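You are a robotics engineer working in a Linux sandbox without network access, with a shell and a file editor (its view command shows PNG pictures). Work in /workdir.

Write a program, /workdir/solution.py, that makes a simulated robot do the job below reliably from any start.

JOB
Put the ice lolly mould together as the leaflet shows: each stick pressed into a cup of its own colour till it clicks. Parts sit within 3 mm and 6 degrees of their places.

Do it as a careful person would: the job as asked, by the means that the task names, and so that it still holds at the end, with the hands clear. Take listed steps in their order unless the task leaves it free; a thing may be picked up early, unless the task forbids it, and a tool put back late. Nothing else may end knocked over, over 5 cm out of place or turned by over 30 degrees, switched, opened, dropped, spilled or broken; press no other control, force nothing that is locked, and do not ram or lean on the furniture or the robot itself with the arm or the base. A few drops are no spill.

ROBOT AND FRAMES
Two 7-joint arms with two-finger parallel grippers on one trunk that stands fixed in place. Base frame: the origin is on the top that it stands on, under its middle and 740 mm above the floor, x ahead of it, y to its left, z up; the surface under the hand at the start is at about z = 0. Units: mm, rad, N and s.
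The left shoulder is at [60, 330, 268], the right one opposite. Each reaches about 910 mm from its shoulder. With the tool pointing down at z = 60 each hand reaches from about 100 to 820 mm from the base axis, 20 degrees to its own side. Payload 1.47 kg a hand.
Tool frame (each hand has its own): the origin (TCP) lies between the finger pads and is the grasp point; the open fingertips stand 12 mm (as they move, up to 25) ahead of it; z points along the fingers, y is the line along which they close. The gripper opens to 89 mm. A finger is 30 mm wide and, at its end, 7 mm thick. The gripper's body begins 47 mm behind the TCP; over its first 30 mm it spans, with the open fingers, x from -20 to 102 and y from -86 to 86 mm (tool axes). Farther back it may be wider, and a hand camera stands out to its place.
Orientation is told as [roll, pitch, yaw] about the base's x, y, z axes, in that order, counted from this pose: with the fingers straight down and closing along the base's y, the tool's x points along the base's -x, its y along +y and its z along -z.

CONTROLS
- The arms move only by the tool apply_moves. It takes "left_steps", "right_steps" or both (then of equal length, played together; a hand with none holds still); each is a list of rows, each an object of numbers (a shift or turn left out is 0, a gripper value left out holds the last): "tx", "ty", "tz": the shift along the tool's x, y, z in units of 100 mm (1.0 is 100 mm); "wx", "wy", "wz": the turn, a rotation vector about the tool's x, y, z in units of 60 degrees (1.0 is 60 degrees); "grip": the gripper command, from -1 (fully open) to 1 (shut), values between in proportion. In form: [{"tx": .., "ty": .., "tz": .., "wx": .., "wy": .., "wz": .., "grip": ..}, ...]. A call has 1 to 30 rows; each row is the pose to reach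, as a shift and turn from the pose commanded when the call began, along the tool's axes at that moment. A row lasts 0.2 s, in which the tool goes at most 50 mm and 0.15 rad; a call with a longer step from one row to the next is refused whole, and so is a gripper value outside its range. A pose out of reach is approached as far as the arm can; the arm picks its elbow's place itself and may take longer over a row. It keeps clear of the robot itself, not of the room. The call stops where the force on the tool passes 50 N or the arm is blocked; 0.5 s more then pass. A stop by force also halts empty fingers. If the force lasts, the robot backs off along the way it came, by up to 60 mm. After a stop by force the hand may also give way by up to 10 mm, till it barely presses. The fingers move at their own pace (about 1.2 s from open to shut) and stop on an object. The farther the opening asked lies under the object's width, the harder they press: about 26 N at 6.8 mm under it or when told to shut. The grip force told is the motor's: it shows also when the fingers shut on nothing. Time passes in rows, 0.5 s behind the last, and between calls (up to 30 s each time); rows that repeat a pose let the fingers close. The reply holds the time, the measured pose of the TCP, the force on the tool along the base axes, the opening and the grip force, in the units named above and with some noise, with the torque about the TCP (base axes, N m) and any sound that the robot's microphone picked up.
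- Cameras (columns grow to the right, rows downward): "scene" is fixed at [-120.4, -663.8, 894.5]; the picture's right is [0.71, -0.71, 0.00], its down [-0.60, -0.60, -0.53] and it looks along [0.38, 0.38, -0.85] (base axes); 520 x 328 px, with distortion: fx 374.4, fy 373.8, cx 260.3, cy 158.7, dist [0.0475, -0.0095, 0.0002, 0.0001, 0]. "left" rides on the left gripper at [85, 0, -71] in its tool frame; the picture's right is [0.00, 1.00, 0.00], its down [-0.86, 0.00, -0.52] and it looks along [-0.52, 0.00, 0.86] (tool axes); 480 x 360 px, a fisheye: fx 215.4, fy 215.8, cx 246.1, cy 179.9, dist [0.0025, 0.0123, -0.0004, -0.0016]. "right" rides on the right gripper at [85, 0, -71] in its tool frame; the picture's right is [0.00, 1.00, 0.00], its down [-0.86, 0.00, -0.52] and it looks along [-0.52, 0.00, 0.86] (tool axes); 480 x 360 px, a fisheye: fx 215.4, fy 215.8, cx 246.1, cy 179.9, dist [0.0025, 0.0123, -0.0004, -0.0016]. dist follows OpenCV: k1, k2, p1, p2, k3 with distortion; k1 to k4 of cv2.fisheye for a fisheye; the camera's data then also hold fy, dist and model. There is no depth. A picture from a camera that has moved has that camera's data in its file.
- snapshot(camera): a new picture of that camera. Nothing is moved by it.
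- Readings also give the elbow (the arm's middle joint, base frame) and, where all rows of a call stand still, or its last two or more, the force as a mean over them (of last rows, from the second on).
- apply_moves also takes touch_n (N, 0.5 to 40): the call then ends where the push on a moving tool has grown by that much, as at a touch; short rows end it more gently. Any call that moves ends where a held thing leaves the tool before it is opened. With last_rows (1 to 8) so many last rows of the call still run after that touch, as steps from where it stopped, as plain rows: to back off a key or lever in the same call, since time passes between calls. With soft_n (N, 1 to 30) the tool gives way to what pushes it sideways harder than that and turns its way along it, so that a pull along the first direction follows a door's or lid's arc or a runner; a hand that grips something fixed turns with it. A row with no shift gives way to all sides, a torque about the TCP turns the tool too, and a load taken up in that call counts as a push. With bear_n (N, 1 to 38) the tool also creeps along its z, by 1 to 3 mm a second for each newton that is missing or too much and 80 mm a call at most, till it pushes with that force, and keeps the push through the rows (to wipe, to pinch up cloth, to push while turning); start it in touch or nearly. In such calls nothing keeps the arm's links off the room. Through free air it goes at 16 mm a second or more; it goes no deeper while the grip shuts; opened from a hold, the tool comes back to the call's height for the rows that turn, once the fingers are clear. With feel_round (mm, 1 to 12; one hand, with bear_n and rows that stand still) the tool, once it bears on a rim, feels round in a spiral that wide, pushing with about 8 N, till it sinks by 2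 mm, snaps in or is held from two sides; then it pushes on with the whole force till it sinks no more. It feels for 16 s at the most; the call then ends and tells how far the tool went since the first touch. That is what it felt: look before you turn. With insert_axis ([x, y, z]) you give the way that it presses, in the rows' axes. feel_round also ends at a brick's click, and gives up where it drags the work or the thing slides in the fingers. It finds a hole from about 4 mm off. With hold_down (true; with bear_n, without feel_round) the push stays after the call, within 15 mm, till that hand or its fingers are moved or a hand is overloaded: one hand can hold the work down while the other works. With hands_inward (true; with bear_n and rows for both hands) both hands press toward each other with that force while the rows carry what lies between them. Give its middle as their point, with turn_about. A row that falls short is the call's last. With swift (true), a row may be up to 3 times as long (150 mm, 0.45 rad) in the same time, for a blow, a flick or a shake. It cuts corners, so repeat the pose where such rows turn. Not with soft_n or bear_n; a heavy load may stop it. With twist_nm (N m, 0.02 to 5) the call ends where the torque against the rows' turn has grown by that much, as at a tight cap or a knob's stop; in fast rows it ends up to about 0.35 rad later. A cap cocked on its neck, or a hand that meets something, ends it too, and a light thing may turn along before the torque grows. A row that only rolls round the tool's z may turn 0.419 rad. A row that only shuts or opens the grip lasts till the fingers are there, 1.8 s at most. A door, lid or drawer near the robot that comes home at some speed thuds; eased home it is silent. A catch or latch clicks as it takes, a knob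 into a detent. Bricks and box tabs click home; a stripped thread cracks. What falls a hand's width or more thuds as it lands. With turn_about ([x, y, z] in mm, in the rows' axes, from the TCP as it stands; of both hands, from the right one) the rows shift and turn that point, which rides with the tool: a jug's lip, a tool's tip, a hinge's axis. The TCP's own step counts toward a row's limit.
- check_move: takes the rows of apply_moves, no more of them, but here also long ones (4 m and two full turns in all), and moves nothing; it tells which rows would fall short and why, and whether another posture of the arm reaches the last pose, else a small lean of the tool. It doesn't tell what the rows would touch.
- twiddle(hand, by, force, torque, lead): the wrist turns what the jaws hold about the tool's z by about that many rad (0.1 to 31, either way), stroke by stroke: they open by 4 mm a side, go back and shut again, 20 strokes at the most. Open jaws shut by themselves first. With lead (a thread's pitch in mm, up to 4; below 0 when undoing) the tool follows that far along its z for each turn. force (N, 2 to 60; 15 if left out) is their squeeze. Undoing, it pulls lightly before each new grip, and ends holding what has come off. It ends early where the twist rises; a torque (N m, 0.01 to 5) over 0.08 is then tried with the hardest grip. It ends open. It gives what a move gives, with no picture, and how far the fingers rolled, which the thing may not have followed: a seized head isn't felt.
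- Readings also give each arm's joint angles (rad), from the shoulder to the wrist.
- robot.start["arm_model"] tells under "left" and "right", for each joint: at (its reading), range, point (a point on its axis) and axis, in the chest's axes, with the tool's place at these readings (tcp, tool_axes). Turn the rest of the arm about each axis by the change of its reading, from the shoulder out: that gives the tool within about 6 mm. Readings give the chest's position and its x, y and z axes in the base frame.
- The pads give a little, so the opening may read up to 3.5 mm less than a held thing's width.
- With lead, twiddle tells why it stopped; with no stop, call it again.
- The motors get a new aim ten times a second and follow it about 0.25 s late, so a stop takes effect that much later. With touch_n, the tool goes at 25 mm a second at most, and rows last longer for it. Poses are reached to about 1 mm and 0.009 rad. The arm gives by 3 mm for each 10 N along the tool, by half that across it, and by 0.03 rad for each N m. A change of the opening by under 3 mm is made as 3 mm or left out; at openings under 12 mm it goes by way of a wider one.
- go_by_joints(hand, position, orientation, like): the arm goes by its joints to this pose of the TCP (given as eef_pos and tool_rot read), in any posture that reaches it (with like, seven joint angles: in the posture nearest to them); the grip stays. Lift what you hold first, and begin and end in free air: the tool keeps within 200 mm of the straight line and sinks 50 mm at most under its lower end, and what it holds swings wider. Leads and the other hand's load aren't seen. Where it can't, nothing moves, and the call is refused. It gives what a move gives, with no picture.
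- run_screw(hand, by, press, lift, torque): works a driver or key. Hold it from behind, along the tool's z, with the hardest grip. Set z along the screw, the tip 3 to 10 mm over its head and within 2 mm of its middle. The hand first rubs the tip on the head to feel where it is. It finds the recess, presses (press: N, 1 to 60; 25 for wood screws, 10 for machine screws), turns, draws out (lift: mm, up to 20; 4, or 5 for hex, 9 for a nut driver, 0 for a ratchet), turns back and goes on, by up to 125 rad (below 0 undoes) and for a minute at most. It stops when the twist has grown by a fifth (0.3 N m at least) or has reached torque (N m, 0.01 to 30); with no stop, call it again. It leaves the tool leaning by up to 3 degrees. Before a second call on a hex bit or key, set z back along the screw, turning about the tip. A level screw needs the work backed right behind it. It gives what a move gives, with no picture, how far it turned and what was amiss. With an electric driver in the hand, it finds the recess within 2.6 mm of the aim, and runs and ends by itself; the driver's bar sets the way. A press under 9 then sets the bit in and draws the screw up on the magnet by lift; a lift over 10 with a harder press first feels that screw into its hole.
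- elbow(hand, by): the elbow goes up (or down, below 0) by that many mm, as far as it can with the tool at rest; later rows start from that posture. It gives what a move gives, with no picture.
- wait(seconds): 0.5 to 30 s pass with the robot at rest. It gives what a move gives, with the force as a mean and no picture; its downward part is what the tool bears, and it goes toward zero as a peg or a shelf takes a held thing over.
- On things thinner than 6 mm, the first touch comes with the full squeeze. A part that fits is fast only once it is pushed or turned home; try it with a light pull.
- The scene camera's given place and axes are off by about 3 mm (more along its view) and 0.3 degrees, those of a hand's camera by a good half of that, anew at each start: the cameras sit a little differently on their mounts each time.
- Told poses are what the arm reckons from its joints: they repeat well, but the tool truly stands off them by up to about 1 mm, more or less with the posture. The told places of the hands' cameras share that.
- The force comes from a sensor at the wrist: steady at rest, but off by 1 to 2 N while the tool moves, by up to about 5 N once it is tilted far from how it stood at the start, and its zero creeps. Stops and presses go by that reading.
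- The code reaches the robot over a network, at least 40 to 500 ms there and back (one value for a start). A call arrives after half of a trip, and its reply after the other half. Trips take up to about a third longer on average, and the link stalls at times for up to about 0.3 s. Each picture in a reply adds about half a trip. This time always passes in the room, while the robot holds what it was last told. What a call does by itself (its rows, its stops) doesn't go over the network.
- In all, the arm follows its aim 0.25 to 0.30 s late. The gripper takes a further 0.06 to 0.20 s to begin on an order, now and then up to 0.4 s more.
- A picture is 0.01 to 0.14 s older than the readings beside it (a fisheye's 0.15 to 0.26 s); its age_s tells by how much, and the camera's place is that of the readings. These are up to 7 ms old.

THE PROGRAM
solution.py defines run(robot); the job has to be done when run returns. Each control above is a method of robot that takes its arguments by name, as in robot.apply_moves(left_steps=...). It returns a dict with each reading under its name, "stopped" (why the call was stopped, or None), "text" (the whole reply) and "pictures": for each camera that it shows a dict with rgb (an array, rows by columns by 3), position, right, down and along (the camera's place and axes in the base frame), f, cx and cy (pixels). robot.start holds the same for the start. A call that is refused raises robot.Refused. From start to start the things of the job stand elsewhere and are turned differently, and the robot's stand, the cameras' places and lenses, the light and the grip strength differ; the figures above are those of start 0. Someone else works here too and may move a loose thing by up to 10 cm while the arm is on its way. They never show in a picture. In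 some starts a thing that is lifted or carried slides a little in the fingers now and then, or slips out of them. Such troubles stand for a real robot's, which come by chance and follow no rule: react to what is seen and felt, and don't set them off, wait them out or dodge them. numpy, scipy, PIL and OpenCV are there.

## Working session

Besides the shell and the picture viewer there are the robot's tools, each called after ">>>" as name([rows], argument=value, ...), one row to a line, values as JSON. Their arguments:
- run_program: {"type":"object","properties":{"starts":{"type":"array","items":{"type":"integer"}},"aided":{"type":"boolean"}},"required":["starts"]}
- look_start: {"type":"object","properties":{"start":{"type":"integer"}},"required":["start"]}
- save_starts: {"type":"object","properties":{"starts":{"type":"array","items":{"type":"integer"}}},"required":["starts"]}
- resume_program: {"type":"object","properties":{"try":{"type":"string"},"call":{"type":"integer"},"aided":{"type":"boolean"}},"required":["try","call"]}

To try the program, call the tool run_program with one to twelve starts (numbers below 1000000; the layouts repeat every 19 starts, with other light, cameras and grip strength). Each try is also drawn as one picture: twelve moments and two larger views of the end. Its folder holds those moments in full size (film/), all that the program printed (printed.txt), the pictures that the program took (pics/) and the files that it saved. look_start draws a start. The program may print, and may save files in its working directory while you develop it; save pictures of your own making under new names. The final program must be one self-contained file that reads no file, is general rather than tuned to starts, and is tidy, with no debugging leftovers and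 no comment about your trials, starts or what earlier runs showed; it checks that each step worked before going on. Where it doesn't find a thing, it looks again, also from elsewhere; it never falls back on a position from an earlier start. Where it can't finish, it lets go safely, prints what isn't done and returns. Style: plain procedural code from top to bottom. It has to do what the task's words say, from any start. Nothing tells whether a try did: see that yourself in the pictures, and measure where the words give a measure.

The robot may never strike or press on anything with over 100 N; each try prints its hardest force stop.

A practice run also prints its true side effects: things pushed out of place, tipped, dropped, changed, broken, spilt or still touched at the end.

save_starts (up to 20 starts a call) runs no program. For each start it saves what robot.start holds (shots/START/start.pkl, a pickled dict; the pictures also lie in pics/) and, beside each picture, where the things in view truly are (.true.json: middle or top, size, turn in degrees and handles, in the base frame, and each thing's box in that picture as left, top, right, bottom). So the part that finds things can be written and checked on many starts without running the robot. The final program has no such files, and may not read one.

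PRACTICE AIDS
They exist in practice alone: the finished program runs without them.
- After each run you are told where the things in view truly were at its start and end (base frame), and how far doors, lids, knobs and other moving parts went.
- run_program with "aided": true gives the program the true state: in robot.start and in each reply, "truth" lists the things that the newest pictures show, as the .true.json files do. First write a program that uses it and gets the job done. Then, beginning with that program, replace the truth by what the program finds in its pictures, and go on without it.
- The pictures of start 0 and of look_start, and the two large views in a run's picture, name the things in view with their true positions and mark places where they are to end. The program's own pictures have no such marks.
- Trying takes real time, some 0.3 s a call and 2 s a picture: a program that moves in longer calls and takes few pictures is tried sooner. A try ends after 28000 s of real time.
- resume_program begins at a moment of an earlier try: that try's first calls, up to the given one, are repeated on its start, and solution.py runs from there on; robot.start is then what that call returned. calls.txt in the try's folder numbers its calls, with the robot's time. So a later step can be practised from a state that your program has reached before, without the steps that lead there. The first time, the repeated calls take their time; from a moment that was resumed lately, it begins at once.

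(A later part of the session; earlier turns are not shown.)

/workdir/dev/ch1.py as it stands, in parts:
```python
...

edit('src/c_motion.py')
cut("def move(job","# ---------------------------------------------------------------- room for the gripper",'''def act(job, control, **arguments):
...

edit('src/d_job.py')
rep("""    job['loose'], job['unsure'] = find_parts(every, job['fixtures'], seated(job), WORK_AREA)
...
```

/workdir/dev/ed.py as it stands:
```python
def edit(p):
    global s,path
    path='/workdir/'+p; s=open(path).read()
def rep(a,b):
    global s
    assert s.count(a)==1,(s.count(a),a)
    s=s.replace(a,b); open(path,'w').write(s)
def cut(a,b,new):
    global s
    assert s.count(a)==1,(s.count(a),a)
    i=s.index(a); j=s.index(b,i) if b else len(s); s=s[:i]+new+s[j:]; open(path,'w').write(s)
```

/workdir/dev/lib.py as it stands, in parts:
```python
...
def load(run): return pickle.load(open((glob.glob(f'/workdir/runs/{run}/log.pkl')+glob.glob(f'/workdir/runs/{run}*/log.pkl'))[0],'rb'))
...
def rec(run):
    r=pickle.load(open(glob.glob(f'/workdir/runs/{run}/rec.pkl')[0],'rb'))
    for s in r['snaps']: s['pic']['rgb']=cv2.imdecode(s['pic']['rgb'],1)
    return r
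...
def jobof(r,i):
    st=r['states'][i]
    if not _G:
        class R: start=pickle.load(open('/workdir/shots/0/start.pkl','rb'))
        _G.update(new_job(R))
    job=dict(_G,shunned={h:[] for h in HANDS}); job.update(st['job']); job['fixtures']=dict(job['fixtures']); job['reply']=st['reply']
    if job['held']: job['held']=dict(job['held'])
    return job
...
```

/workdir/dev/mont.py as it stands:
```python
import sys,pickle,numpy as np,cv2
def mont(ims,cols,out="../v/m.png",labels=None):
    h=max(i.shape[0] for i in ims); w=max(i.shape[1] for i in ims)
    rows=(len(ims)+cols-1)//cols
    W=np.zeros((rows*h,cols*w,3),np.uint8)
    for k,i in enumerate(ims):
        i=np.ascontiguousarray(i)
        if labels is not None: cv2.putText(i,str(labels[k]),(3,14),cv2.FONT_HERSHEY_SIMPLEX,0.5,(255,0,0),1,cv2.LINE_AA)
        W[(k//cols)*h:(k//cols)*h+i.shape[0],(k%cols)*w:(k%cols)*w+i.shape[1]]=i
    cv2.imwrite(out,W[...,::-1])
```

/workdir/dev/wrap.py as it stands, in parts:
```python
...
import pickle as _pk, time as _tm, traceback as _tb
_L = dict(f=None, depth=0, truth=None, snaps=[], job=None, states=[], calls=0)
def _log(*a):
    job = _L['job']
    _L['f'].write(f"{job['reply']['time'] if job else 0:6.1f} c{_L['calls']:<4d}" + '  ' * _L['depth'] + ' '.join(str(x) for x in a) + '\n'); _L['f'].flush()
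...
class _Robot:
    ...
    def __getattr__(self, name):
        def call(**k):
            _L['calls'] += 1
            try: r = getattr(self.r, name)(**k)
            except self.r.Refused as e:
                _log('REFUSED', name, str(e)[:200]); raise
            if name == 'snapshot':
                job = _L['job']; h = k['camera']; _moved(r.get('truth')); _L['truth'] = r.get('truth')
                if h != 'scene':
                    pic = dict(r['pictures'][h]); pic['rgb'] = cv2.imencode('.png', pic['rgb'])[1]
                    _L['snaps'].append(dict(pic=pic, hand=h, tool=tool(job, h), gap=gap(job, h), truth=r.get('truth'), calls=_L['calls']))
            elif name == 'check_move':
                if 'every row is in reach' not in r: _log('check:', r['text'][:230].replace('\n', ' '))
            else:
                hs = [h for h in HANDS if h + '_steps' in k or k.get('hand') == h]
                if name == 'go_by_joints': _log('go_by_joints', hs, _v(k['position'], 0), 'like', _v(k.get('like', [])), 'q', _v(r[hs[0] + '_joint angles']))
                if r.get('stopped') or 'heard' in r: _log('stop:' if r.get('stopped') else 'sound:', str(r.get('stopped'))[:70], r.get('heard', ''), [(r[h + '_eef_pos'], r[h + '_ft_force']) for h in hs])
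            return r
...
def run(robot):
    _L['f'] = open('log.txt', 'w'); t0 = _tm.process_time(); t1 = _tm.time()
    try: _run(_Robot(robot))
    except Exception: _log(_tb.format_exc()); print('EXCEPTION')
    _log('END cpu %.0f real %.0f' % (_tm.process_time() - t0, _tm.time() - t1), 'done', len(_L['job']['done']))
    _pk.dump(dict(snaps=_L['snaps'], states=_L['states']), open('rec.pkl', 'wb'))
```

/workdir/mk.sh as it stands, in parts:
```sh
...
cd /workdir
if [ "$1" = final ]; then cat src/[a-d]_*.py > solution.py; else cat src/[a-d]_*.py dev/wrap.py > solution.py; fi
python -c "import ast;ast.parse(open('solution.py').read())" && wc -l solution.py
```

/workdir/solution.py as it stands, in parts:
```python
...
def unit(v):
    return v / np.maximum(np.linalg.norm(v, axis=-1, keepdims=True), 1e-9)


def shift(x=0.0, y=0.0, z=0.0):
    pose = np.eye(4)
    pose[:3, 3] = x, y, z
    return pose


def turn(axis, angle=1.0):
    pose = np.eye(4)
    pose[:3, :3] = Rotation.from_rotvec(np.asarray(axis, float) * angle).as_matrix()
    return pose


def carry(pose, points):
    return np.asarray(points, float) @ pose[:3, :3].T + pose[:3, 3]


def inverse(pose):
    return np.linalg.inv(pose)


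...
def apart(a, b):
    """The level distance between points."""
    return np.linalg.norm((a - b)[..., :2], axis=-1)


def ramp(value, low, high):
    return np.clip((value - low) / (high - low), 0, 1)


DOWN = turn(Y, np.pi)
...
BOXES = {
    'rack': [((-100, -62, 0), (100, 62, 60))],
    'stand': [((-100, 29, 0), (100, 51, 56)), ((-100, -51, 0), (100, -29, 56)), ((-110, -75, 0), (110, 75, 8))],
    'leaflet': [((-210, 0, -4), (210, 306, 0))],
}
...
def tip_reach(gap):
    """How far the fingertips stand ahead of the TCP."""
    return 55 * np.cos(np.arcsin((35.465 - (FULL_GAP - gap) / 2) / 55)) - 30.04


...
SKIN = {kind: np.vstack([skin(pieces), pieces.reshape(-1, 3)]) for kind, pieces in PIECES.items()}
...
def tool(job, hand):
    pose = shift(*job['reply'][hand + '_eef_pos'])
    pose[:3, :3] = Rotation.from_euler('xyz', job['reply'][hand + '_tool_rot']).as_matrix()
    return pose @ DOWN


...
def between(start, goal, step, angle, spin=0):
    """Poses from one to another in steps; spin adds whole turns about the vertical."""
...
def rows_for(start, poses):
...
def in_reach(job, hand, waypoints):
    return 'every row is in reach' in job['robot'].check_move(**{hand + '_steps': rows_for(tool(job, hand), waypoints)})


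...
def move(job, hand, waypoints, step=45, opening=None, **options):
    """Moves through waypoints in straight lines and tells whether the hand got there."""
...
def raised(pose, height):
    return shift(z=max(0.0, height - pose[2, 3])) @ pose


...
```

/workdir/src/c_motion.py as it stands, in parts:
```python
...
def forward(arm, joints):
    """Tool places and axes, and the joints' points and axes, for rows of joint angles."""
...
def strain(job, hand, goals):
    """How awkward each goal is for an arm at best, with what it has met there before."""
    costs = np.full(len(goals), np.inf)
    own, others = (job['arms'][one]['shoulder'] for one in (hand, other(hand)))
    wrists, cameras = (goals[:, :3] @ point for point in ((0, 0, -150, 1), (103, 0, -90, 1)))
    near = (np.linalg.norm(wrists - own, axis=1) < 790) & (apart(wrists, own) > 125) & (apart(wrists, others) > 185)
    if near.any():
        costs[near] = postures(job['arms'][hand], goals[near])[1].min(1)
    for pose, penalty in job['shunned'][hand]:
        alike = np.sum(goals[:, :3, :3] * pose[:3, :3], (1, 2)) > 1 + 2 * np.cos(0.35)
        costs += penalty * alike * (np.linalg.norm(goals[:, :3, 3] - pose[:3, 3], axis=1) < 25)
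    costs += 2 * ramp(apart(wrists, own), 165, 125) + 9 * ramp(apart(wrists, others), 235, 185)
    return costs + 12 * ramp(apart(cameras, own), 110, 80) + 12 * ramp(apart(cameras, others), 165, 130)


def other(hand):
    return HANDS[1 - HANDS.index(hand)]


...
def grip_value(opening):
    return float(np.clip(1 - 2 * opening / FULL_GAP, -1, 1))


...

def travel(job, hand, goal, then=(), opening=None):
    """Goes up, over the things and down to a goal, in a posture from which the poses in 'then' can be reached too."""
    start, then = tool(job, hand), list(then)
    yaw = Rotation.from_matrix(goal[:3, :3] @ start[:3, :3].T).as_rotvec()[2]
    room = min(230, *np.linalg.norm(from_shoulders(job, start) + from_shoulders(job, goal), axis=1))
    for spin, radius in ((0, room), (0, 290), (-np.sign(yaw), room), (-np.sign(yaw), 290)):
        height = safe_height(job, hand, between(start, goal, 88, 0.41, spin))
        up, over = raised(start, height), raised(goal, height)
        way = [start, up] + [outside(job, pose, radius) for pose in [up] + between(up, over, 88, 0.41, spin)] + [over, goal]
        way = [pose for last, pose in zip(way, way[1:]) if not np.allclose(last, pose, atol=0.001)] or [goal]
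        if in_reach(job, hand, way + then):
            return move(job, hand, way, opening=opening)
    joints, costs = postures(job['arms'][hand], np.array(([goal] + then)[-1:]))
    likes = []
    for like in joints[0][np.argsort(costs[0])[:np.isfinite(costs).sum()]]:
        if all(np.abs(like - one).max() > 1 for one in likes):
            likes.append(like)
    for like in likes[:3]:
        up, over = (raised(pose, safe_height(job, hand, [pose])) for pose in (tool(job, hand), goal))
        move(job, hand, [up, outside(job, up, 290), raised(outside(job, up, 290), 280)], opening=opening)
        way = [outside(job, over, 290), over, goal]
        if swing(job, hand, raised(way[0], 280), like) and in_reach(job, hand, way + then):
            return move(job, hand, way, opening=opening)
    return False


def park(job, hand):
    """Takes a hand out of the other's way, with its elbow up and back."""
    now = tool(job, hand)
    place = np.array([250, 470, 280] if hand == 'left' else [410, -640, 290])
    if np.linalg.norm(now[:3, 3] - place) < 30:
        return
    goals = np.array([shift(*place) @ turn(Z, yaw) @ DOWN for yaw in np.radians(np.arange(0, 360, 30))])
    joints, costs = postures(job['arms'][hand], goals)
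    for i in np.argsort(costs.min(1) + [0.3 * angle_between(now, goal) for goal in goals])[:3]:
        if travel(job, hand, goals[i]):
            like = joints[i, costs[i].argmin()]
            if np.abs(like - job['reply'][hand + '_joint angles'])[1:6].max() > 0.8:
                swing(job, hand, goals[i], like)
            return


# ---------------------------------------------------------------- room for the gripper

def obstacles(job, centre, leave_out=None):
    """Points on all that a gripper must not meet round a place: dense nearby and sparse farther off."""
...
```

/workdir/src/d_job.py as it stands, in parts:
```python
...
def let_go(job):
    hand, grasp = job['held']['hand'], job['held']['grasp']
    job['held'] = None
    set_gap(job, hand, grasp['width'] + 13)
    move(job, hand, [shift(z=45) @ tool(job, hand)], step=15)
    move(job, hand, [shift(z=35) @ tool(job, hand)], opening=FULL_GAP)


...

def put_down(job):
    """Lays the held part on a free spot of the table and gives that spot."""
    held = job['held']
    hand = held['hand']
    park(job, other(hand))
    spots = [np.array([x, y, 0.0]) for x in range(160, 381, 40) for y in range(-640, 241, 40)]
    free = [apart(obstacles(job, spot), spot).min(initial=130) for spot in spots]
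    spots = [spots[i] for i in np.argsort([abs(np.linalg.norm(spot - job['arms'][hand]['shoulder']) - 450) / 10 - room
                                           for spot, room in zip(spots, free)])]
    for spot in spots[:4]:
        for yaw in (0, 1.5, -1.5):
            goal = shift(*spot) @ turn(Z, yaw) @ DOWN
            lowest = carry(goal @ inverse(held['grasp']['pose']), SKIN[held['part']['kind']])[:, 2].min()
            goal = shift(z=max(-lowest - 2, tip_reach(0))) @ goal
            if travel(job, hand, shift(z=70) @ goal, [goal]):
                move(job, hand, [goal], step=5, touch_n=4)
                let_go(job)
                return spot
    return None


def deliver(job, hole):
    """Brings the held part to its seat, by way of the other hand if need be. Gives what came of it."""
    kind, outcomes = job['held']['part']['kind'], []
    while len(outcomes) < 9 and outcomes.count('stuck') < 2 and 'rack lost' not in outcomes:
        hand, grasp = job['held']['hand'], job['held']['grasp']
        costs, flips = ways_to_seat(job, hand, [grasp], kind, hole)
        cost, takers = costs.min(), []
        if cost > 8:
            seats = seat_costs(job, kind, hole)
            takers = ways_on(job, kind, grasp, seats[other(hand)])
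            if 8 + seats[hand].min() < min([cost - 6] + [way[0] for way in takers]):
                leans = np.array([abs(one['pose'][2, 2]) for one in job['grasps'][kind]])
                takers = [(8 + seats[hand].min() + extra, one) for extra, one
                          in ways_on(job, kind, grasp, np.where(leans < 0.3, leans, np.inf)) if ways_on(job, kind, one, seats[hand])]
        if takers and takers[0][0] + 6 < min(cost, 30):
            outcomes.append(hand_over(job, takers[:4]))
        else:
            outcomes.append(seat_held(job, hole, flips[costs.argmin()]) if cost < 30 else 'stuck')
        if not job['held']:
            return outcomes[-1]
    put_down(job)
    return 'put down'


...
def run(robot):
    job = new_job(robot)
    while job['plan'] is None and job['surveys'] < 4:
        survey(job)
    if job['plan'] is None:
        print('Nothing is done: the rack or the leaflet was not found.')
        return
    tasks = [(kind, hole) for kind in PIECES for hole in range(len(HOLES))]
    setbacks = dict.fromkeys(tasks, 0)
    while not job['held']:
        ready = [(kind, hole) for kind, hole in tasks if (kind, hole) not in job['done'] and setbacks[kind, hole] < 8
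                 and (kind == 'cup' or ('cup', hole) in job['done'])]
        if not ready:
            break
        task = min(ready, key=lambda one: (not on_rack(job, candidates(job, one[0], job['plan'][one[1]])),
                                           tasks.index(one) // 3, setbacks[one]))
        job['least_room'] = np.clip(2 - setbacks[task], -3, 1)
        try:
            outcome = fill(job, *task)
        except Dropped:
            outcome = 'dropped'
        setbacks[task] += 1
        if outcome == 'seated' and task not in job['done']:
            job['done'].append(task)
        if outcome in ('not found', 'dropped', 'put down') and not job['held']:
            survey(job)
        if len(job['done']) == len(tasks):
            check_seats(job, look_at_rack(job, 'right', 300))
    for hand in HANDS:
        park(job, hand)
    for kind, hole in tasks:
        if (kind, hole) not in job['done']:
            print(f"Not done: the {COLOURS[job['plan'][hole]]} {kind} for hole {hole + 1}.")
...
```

```bash
cd /workdir/dev; cat > t40.py <<'E'
from lib import *
np.set_printoptions(suppress=True,precision=2)
r=rec('015_start16'); last=None
for i,s in enumerate(r['snaps']):
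    t=[t for t in s['truth'] if 'leaflet' in t['name']]
    k=(t[0]['centre'],t[0]['yaw']) if t else None
    if k and k!=last or 62<i<71: print(i,s['calls'],s['hand'],s['tool'][:3,3].round(),s['tool'][:3,0].round(1),k)
    last=k or last
print(r['states'][45]['job']['fixtures']['leaflet'])
print(r['states'][44]['reply']['right_joint angles'],r['states'][45]['reply']['right_joint angles'],r['states'][46]['reply']['right_joint angles'])
E
python t40.py; sed -n '355,384p' ../runs/015_start16/calls.txt | cut -c1-150; grep -c . ../runs/015_start16/calls.txt; ls ../runs/015_start16/ ../runs/015_start16/film
```

```text
2 11 left [ 309. -150.  260.] [-1.  0. -0.] ([499.0, -245.0, 133.0], -90.0)
63 343 right [ 236. -364.  112.] [-0.  -0.8  0.6] ([499.0, -245.0, 133.0], -90.0)
64 349 right [ 232. -407.  142.] [-0.  -0.8  0.6] ([499.0, -245.0, 133.0], -90.0)
65 352 right [ 214. -243.  186.] [ 0.8 -0.2 -0.5] ([499.0, -245.0, 133.0], -90.0)
66 367 right [ 226. -530.  178.] [0.9 0.5 0. ] ([499.0, -245.0, 133.0], -90.0)
67 370 right [ 215. -585.  180.] [ 1.  -0.3 -0. ] None
68 377 right [ 346. -503.  109.] [ 0.7 -0.7  0. ] ([501.0, -245.0, 133.0], -90.0)
69 383 right [ 318. -534.  138.] [ 0.7 -0.7 -0. ] ([508.0, -247.0, 133.0], -88.0)
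70 391 right [303.  38. 244.] [0.9 0.1 0.3] ([508.0, -247.0, 133.0], -88.0)
[[   0.      0.5    -0.87  402.  ]
 [  -1.      0.     -0.   -248.  ]
 [   0.      0.87    0.5     0.  ]
 [   0.      0.      0.      1.  ]]
[2.066, -1.012, -1.243, 2.395, 2.705, -1.403, -1.663] [0.482, -0.061, -1.461, 2.194, 3.063, -0.958, 2.47] [2.061, -0.635, -2.101, 2.126, 2.182, -1.422, -1.848]
355 571.5 s apply_moves
356 572.4 s apply_moves
357 574.0 s apply_moves
358 575.4 s apply_moves
359 576.7 s apply_moves
360 580.7 s check_move
361 580.8 s check_move
362 580.9 s check_move
363 580.9 s check_move
364 585.8 s apply_moves
365 590.6 s apply_moves
366 592.2 s apply_moves
367 592.2 s snapshot
368 592.4 s check_move
369 594.6 s apply_moves
370 594.7 s snapshot
371 596.3 s check_move
372 596.3 s check_move
373 596.4 s check_move
374 601.2 s apply_moves
375 606.0 s apply_moves
376 608.2 s apply_moves
377 608.2 s snapshot
378 609.1 s apply_moves
379 611.5 s apply_moves
380 612.9 s apply_moves
381 614.5 s apply_moves
382 615.5 s apply_moves
383 615.6 s snapshot
384 619.8 s check_move
486
../runs/015_start16/:
calls.txt
film
film.png
log.txt
pics
printed.txt
rec.pkl
solution.py

../runs/015_start16/film:
00_0s.png
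01_28s.png
02_63s.png
03_97s.png
04_127s.png
05_181s.png
06_230s.png
07_323s.png
08_404s.png
09_505s.png
10_703s.png
11_776s.png
```

```bash
cd /workdir/dev; cat > t41.py <<'E'
from lib import *
np.set_printoptions(suppress=True,precision=2,linewidth=150)
r=rec('015_start16')
for S in (44,45,46,47):
    job=jobof(r,S); q=np.array([job['reply']['right_joint angles']])
    p,a,pts,h=forward(job['arms']['right'],q)
    print(S,q[0],'tcp',p[0].round(),job['reply']['right_elbow']); print(pts[0].round().tolist()); print(h[0].round(1).tolist())
print(job['arms']['right']['range'])
E
python t41.py
```

```text
44 [ 2.07 -1.01 -1.24  2.4   2.71 -1.4  -1.66] tcp [ 213. -243.  201.] [218.1, -517.1, 438.0]
[[60.0, -330.0, 268.0], [60.0, -330.0, 268.0], [178.0, -549.0, 423.0], [218.0, -517.0, 438.0], [355.0, -195.0, 411.0], [355.0, -195.0, 411.0], [285.0, -258.0, 331.0]]
[[0.0, 0.0, 1.0], [-0.9, -0.5, 0.0], [0.4, -0.7, 0.5], [-0.5, 0.3, 0.8], [0.2, 1.0, -0.2], [0.8, -0.3, -0.5], [-0.5, 0.1, -0.9]]
45 [ 0.48 -0.06 -1.46  2.19  3.06 -0.96  2.47] tcp [ 215. -585.  180.] [73.0, -382.1, 561.0]
[[60.0, -330.0, 268.0], [60.0, -330.0, 268.0], [44.0, -338.0, 561.0], [73.0, -382.0, 561.0], [261.0, -646.0, 426.0], [261.0, -646.0, 426.0], [215.0, -585.0, 329.0]]
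[[0.0, 0.0, 1.0], [-0.5, 0.9, 0.0], [-0.1, -0.0, 1.0], [0.8, 0.6, 0.1], [0.5, -0.7, -0.6], [-0.8, -0.6, 0.0], [-0.0, -0.0, -1.0]]
46 [ 2.06 -0.64 -2.1   2.13  2.18 -1.42 -1.85] tcp [ 317. -534.  138.] [192.2, -481.0, 487.8]
[[60.0, -330.0, 268.0], [60.0, -330.0, 268.0], [142.0, -483.0, 504.0], [192.0, -481.0, 488.0], [476.0, -405.0, 296.0], [476.0, -405.0, 296.0], [380.0, -473.0, 260.0]]
[[0.0, 0.0, 1.0], [-0.9, -0.5, 0.0], [0.3, -0.5, 0.8], [0.1, 0.9, 0.5], [0.7, 0.3, -0.7], [0.5, -0.8, 0.1], [-0.4, -0.4, -0.8]]
47 [ 2.06 -0.64 -2.1   2.13  2.18 -1.42 -1.85] tcp [ 317. -534.  138.] [192.2, -481.0, 487.8]
[[60.0, -330.0, 268.0], [60.0, -330.0, 268.0], [142.0, -483.0, 504.0], [192.0, -481.0, 488.0], [476.0, -405.0, 296.0], [476.0, -405.0, 296.0], [380.0, -473.0, 260.0]]
[[0.0, 0.0, 1.0], [-0.9, -0.5, 0.0], [0.3, -0.5, 0.8], [0.1, 0.9, 0.5], [0.7, 0.3, -0.7], [0.5, -0.8, 0.1], [-0.4, -0.4, -0.8]]
[[-3.05433, 3.05433], [-2.02458, 2.05949], [-3.05433, 3.05433], [-0.05236, 3.15905], [-3.05433, 3.05433], [-1.65806, 3.10669], [-3.05433, 3.05433]]
```

View /workdir/runs/015_start16/film.png

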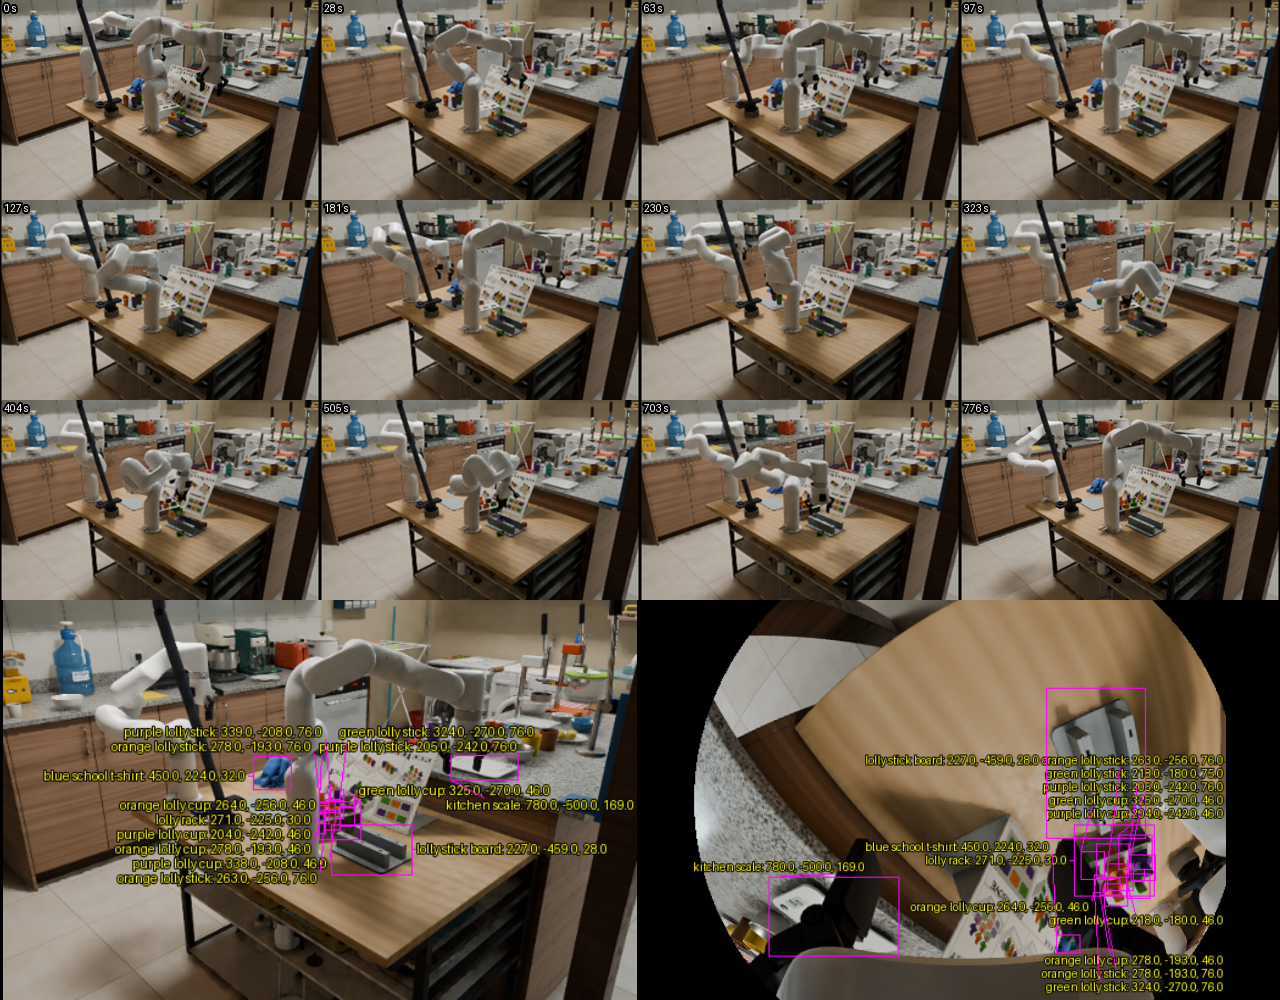

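```bash
cd /workdir && cat src/[a-d]_*.py > solution.py && cat >> solution.py <<'E'


def run(robot):
    import re, pickle
    st = pickle.load(open('/workdir/shots/0/start.pkl', 'rb')) if False else None
    f = open('log.txt', 'w')
    job = dict(robot=robot, reply=robot.wait(seconds=0.5), held=None, clicked=False)
    hand = 'right'
    sh = np.array([60, -330, 0.])
    now = tool(job, hand)
    f.write(f"{now.round(2)} {job['reply']['right_joint angles']}\n")
    def probe(tag):
        for yaw in (-3, 177):
            R = turn(Z, np.radians(yaw)) @ DOWN
            out = unit(np.array([129, 127, 0.]))
            res = []
            for z in (90, 160, 180, 205, 230, 260, 290):
                rs = np.arange(320, 100, -10)
                way = between(tool(job, hand), shift(*(sh + 320 * out + z * Z)) @ R, 200, 0.6)[:-1]; n = len(way)
                way += [shift(*(sh + r * out + z * Z)) @ R for r in rs]
                t = robot.check_move(**{hand + '_steps': rows_for(tool(job, hand), way)})
                if 'every row is in reach' in t: res.append('ok')
                else:
                    m = re.search(r'\(row (\d+): ([^;]*);', t['text']); why = m.group(2)
                    res.append(f"z{z}:{rs[max(0, int(m.group(1)) - 1 - n)]}{'B' if 'body' in why else 'O' if 'other' in why else 'J'}")
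            f.write(f'{tag} yaw {yaw} ' + ' '.join(res) + '\n')
    probe('held')
    for z in (280, 330, 380):
        move(job, hand, [raised(tool(job, hand), z)])
        g = shift(267, -126, z) @ turn(Z, np.radians(-3)) @ DOWN
        for like in (None, [0.8, -0.6, 0, 2.4, 0, 1.3, 0.8], [0.8, -0.6, 0, 2.4, 0, 1.3, -2.4]):
            try:
                k = dict(like=like) if like else {}
                job['reply'] = robot.go_by_joints(hand=hand, position=g[:3, 3].tolist(), orientation=[0, 0, np.radians(-3)], **k)
                f.write(f"{z} {like} ok {job['reply']['right_joint angles']}\n"); break
            except robot.Refused as e: f.write(f'{z} {like} {e}\n')
        else: continue
        break
    probe('after')
    f.close()
E
```

```text
(no output)
```

>>> resume_program(try="015_start26", call=76, aided=true)

```text
start 26: the program ran to its end; ended at 144 s after 31 calls; force stops 0; side effects: lolly cup2 is still touched; picture: runs/016_start26/film.png
truly, at the start (base frame, mm): lolly rack middle [248.0, -238.0, 30.0], turned -3.0 degrees; purple lolly cup middle [245.0, -31.0, 46.0], turned -85.0 degrees; orange lolly cup middle [207.0, 34.0, 46.0], turned 76.0 degrees; green lolly cup middle [234.0, 112.0, 46.0], turned -85.0 degrees; green lolly cup middle [315.0, -45.0, 46.0], turned 105.0 degrees; orange lolly cup middle [382.0, -66.0, 38.0], turned 144.0 degrees; purple lolly cup middle [314.0, 119.0, 46.0], turned -85.0 degrees; purple lolly stick middle [331.0, -474.0, 55.0], turned -98.0 degrees; orange lolly stick middle [262.0, -392.0, 55.0], turned -98.0 degrees; green lolly stick middle [200.0, -551.0, 24.0], turned -141.0 degrees; green lolly stick middle [341.0, -402.0, 55.0], turned -98.0 degrees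; orange lolly stick middle [364.0, -565.0, 24.0], turned -10.0 degrees; purple lolly stick middle [252.0, -463.0, 55.0], turned -98.0 degrees; lolly mould leaflet middle [535.0, -242.0, 133.0], turned -90.0 degrees; lolly cup board middle [279.0, 44.0, 4.0], turned -85.0 degrees; blue school t-shirt middle [500.0, 224.0, 32.0], its own corners (two of the hem, then the upper outer ends) [[421.0, 219.0, 1.0], [493.0, 228.0, 1.0], [549.0, 126.0, 1.0], [445.0, 301.0, 1.0]], the middle of its top edge [584.0, 202.0, 5.0], 20% lying open
truly, at the end (base frame, mm): lolly rack middle [248.0, -238.0, 30.0], turned -3.0 degrees; purple lolly cup middle [245.0, -31.0, 46.0], turned -85.0 degrees; orange lolly cup middle [207.0, 34.0, 46.0], turned 76.0 degrees; green lolly cup middle [267.0, -126.0, 236.0], turned -3.0 degrees; green lolly cup middle [315.0, -45.0, 46.0], turned 105.0 degrees; orange lolly cup middle [382.0, -66.0, 38.0], turned 144.0 degrees; purple lolly cup middle [314.0, 119.0, 46.0], turned -85.0 degrees; purple lolly stick middle [331.0, -474.0, 55.0], turned -98.0 degrees; orange lolly stick middle [262.0, -392.0, 55.0], turned -98.0 degrees; green lolly stick middle [200.0, -551.0, 24.0], turned -141.0 degrees; green lolly stick middle [341.0, -402.0, 55.0], turned -98.0 degrees; orange lolly stick middle [364.0, -565.0, 24.0], turned -10.0 degrees; purple lolly stick middle [252.0, -463.0, 55.0], turned -98.0 degrees; lolly cup board middle [279.0, 44.0, 4.0], turned -85.0 degrees; lolly mould leaflet middle [535.0, -242.0, 133.0], turned -90.0 degrees; blue school t-shirt middle [500.0, 224.0, 32.0], its own corners (two of the hem, then the upper outer ends) [[421.0, 219.0, 1.0], [493.0, 228.0, 1.0], [549.0, 126.0, 1.0], [445.0, 301.0, 1.0]],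 the middle of its top edge [584.0, 202.0, 5.0], 20% lying open
```

```bash
cd /workdir && cat runs/016_start26/log.txt | cut -c1-200
```

```text
[[-7.000e-02  1.000e+00 -0.000e+00  2.346e+02]
 [ 1.000e+00  7.000e-02  1.000e-02  1.119e+02]
 [ 1.000e-02 -0.000e+00 -1.000e+00  1.787e+02]
 [ 0.000e+00  0.000e+00  0.000e+00  1.000e+00]] [-1.061, -0.11, 2.231, 2.108, 0.115, 0.963, -0.536]
held yaw -3 z90:180B z160:110B z180:130B z205:120B z230:120B ok ok
held yaw 177 z90:180B z160:120B z180:120B z205:120B z230:110B ok ok
280 None ok [-1.052, 1.162, 2.351, 2.391, -0.721, 1.721, -1.513]
after yaw -3 z90:180B z160:120B z180:120B z205:120B z230:120B z260:110B ok
after yaw 177 z90:180B z160:120B z180:120B z205:120B z230:120B z260:110B ok
```

```bash
cd /workdir && cat src/[a-d]_*.py > solution.py && cat >> solution.py <<'E'


def run(robot):
    f = open('log.txt', 'w')
    job = dict(robot=robot, reply=robot.wait(seconds=0.5), held=None, clicked=False)
    hand = 'right'
    q = lambda: job['reply']['right_joint angles']
    R = turn(Z, np.radians(-3)) @ DOWN
    stage = shift(267, -126, 280) @ R
    way = [shift(189, -203, z) @ R for z in (205, 159, 89)]
    def sw(tag, g, like):
        try:
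            job['reply'] = robot.go_by_joints(hand=hand, position=g[:3, 3].tolist(), orientation=[0, 0, np.radians(-3)], like=like)
            f.write(f"{tag} {like} ok {q()} reach {in_reach(job, hand, way)}\n"); return True
        except robot.Refused as e: f.write(f'{tag} {like} {e}\n')
    move(job, hand, [raised(tool(job, hand), 280)])
    f.write(f"up {q()}\n")
    move(job, hand, [stage])
    f.write(f"staged {q()} reach {in_reach(job, hand, way)} elbow {job['reply']['right_elbow']}\n")
    job['reply'] = robot.elbow(hand=hand, by=300)
    f.write(f"elbow {q()} reach {in_reach(job, hand, way)} elbow {job['reply']['right_elbow']} t {job['reply']['time']}\n")
    sw('in place', stage, [0.8, -0.6, 0, 2.4, 0, 1.3, 0.8]) or sw('in place', stage, [0.8, -0.6, 0, 2.4, 0, 1.3, -2.4])
    far = shift(380, -60, 280) @ R
    move(job, hand, [far]); f.write(f"far {q()}\n")
    sw('far', far, [0.7, 0, 0, 2.0, 0, 1.3, 0.7]) or sw('far', far, [0.7, 0, 0, 2.0, 0, 1.3, -2.4])
    move(job, hand, [stage]); f.write(f"staged {q()} reach {in_reach(job, hand, way)}\n")
    f.close()
E
```

```text
(no output)
```

>>> resume_program(try="015_start26", call=76, aided=true)

```text
start 26: the program ran to its end; ended at 149 s after 13 calls; force stops 0; side effects: lolly cup2 is still touched; picture: runs/017_start26/film.png
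truly, at the start (base frame, mm): lolly rack middle [248.0, -238.0, 30.0], turned -3.0 degrees; purple lolly cup middle [245.0, -31.0, 46.0], turned -85.0 degrees; orange lolly cup middle [207.0, 34.0, 46.0], turned 76.0 degrees; green lolly cup middle [234.0, 112.0, 46.0], turned -85.0 degrees; green lolly cup middle [315.0, -45.0, 46.0], turned 105.0 degrees; orange lolly cup middle [382.0, -66.0, 38.0], turned 144.0 degrees; purple lolly cup middle [314.0, 119.0, 46.0], turned -85.0 degrees; purple lolly stick middle [331.0, -474.0, 55.0], turned -98.0 degrees; orange lolly stick middle [262.0, -392.0, 55.0], turned -98.0 degrees; green lolly stick middle [200.0, -551.0, 24.0], turned -141.0 degrees; green lolly stick middle [341.0, -402.0, 55.0], turned -98.0 degrees; orange lolly stick middle [364.0, -565.0, 24.0], turned -10.0 degrees; purple lolly stick middle [252.0, -463.0, 55.0], turned -98.0 degrees; lolly mould leaflet middle [535.0, -242.0, 133.0], turned -90.0 degrees; lolly cup board middle [279.0, 44.0, 4.0], turned -85.0 degrees; blue school t-shirt middle [500.0, 224.0, 32.0], its own corners (two of the hem, then the upper outer ends) [[421.0, 219.0, 1.0], [493.0, 228.0, 1.0], [549.0, 126.0, 1.0], [445.0, 301.0, 1.0]], the middle of its top edge [584.0, 202.0, 5.0], 20% lying open
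truly, at the end (base frame, mm): lolly rack middle [248.0, -238.0, 30.0], turned -3.0 degrees; purple lolly cup middle [245.0, -31.0, 46.0], turned -85.0 degrees; orange lolly cup middle [207.0, 34.0, 46.0], turned 76.0 degrees; green lolly cup middle [267.0, -126.0, 236.0], turned -3.0 degrees; green lolly cup middle [315.0, -45.0, 46.0], turned 105.0 degrees; orange lolly cup middle [382.0, -66.0, 38.0], turned 144.0 degrees; purple lolly cup middle [314.0, 119.0, 46.0], turned -85.0 degrees; purple lolly stick middle [331.0, -474.0, 55.0], turned -98.0 degrees; orange lolly stick middle [262.0, -392.0, 55.0], turned -98.0 degrees; green lolly stick middle [200.0, -551.0, 24.0], turned -141.0 degrees; green lolly stick middle [341.0, -402.0, 55.0], turned -98.0 degrees; orange lolly stick middle [364.0, -565.0, 24.0], turned -10.0 degrees; purple lolly stick middle [252.0, -463.0, 55.0], turned -98.0 degrees; lolly cup board middle [279.0, 44.0, 4.0], turned -85.0 degrees; lolly mould leaflet middle [535.0, -242.0, 133.0], turned -90.0 degrees; lolly stick board middle [292.0, -468.0, 28.0], turned -98.0 degrees
```

```bash
cd /workdir && cat runs/017_start26/log.txt | cut -c1-200
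```

```text
up [-0.981, 0.023, 2.182, 1.906, -0.012, 1.243, -0.44]
staged [-1.218, 1.016, 2.391, 2.409, -0.618, 1.6, -1.642] reach False elbow [172.9, -532.0, 454.9]
elbow [-2.159, 0.661, 2.985, 2.461, -0.101, 1.337, -2.21] reach False elbow [-10.0, -449.9, 530.8] t 141.5
in place [0.8, -0.6, 0, 2.4, 0, 1.3, 0.8] ok [-0.927, 1.276, 2.34, 2.375, -0.792, 1.827, -1.415] reach False
far [-0.695, 1.122, 2.051, 2.012, -0.953, 1.766, -1.599]
far [0.7, 0, 0, 2.0, 0, 1.3, 0.7] ok [-0.454, 1.482, 2.215, 1.972, -1.19, 2.112, -1.433] reach False
staged [-0.62, 1.567, 2.391, 2.335, -0.935, 2.124, -1.187] reach False
```

```bash
cd /workdir/dev; python - <<'E'
from ed import *
edit('src/c_motion.py')
rep('''def travel(job, hand, goal, then=(), opening=None):
    """Goes up''','''def go_over(job, hand, goal, then=(), opening=None):
    """Goes up''')
rep("        if travel(job, hand, goals[i]):","        if go_over(job, hand, goals[i]):")
rep('''# ---------------------------------------------------------------- room for the gripper
''','''def travel(job, hand, goal, then=(), opening=None):
    """Goes to a goal. A twisted shoulder that is in the way is set right by way of the parking place."""
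    if go_over(job, hand, goal, then, opening):
        return True
    if abs(job['reply'][hand + '_joint angles'][2]) < 1:
        return False
    park(job, hand)
    return go_over(job, hand, goal, then, opening)


# ---------------------------------------------------------------- room for the gripper
''')
rep("""    wrists, cameras = (goals[:, :3] @ point for point in ((0, 0, -150, 1), (103, 0, -90, 1)))
""","""    wrists, knuckles, cameras = (goals[:, :3] @ (x, 0, z, 1) for x, z in ((0, -150), (0, -246), (103, -90)))
""")
rep("""    costs += 2 * ramp(apart(wrists, own), 165, 125)""","""    if 'leaflet' in job['fixtures']:
        local, (low, high) = carry(inverse(job['fixtures']['leaflet']), knuckles), BOXES['leaflet'][0]
        costs += 12 * ramp(np.linalg.norm(local - local.clip(low, high), axis=1), 140, 110)
    costs += 2 * ramp(apart(wrists, own), 165, 125)""")
edit('src/d_job.py')
cut("def put_down(job):","def deliver(",'''def put_down(job):
    """Lays the held part on a free spot of the table, or where it is if no such spot is in reach."""
    hand, part, grasp = (job['held'][key] for key in ('hand', 'part', 'grasp'))
    body = carry(inverse(grasp['pose']), SKIN[part['kind']])
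    park(job, other(hand))
    spots = np.array([(x, y, 0.0) for x in range(160, 381, 40) for y in range(-640, 241, 40)])
    room = [apart(obstacles(job, spot), spot).min(initial=130) for spot in spots]
    costs = np.abs(np.linalg.norm(spots - job['arms'][hand]['shoulder'], axis=1) - 450) / 10 - room
    height = max(body[:, 2].max() - 2, tip_reach(0))
    for goal in [shift(x, y, height) @ turn(Z, yaw) @ DOWN for x, y, _ in spots[np.argsort(costs)[:6]] for yaw in (0, 1.5, -1.5)]:
        if travel(job, hand, shift(z=70) @ goal, [goal]):
            break
    move(job, hand, [shift(z=height - tool(job, hand)[2, 3]) @ tool(job, hand)], step=5, touch_n=4)
    let_go(job)


''')
rep("    while not job['held']:\n        ready","    while True:\n        ready")
rep("""'put down') and not job['held']:""","""'put down'):""")
edit('dev/wrap.py')
rep("""            _L['calls'] += 1
            try: r""","""            _L['calls'] += 1
            job = _L['job']
            if FAULT and name == 'apply_moves' and job and job['held'] and job['held']['hand'] + '_steps' in k and 'touch_n' not in k and 'bear_n' not in k:
                key = job['held']['hand'] + '_steps'; rows = k[key]
                if len(rows) > 3 and 'grip' not in rows[0] and _L['faults'] < 4 and _RNG.random() < FAULT:
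                    _L['faults'] += 1; n = max(1, int(len(rows) * _RNG.random() ** 0.4 + 0.5)); _L['calls'] += 2
                    r = self.r.apply_moves(**{key: rows[:n]}); self.r.apply_moves(**{key: [dict(grip=grip_value(job['held']['grasp']['width'] + 22))]})
                    _log('INJECTED DROP', r[job['held']['hand'] + '_eef_pos']); return self.r.apply_moves(**{key: [dict(grip=1.0)]})
            try: r""")
rep("states=[], calls=0)","states=[], calls=0, faults=0)\nFAULT = 0.0")
rep("    _L['f'] = open('log.txt', 'w');","    global _RNG; _RNG = np.random.default_rng(int(abs(robot.start['left_eef_pos'][0] * 1000 + robot.start['pictures']['scene']['f'] * 77)))\n    _L['f'] = open('log.txt', 'w');")
E
cd ..; ./mk.sh; sed -i 's/^FAULT = 0.0/FAULT = 0.1/' solution.py; grep -n "^FAULT" solution.py; cat dev/lg.py
```

```text
1646 solution.py
1538:FAULT = 0.1
import sys,glob,re
for pat in sys.argv[1:]:
  for d in sorted(glob.glob(f'/workdir/runs/{pat}*')):
    try: L=open(d+'/log.txt').read().split('\n')
    except Exception: continue
    print('==',d.split('/')[-1],L[-2] if len(L)>1 else '','| handovers',sum('hand_over w' in l for l in L),'joints',sum('go_by_joints [' in l for l in L))
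    for l in L[:-2]:
        if 'check:' in l: continue
        if re.search(r'FAILED|MOVED|MISSED|BLOCKED|DROPPED|STUCK|LOST|NOT FOUND|OUT OF|PUT DOWN|REFUSED|False|NOTHING|Traceback|Error|File ',l) or ('stop:' in l and 'changed by' not in l): print('  ',re.sub(r' +',' ',l)[:170])
```

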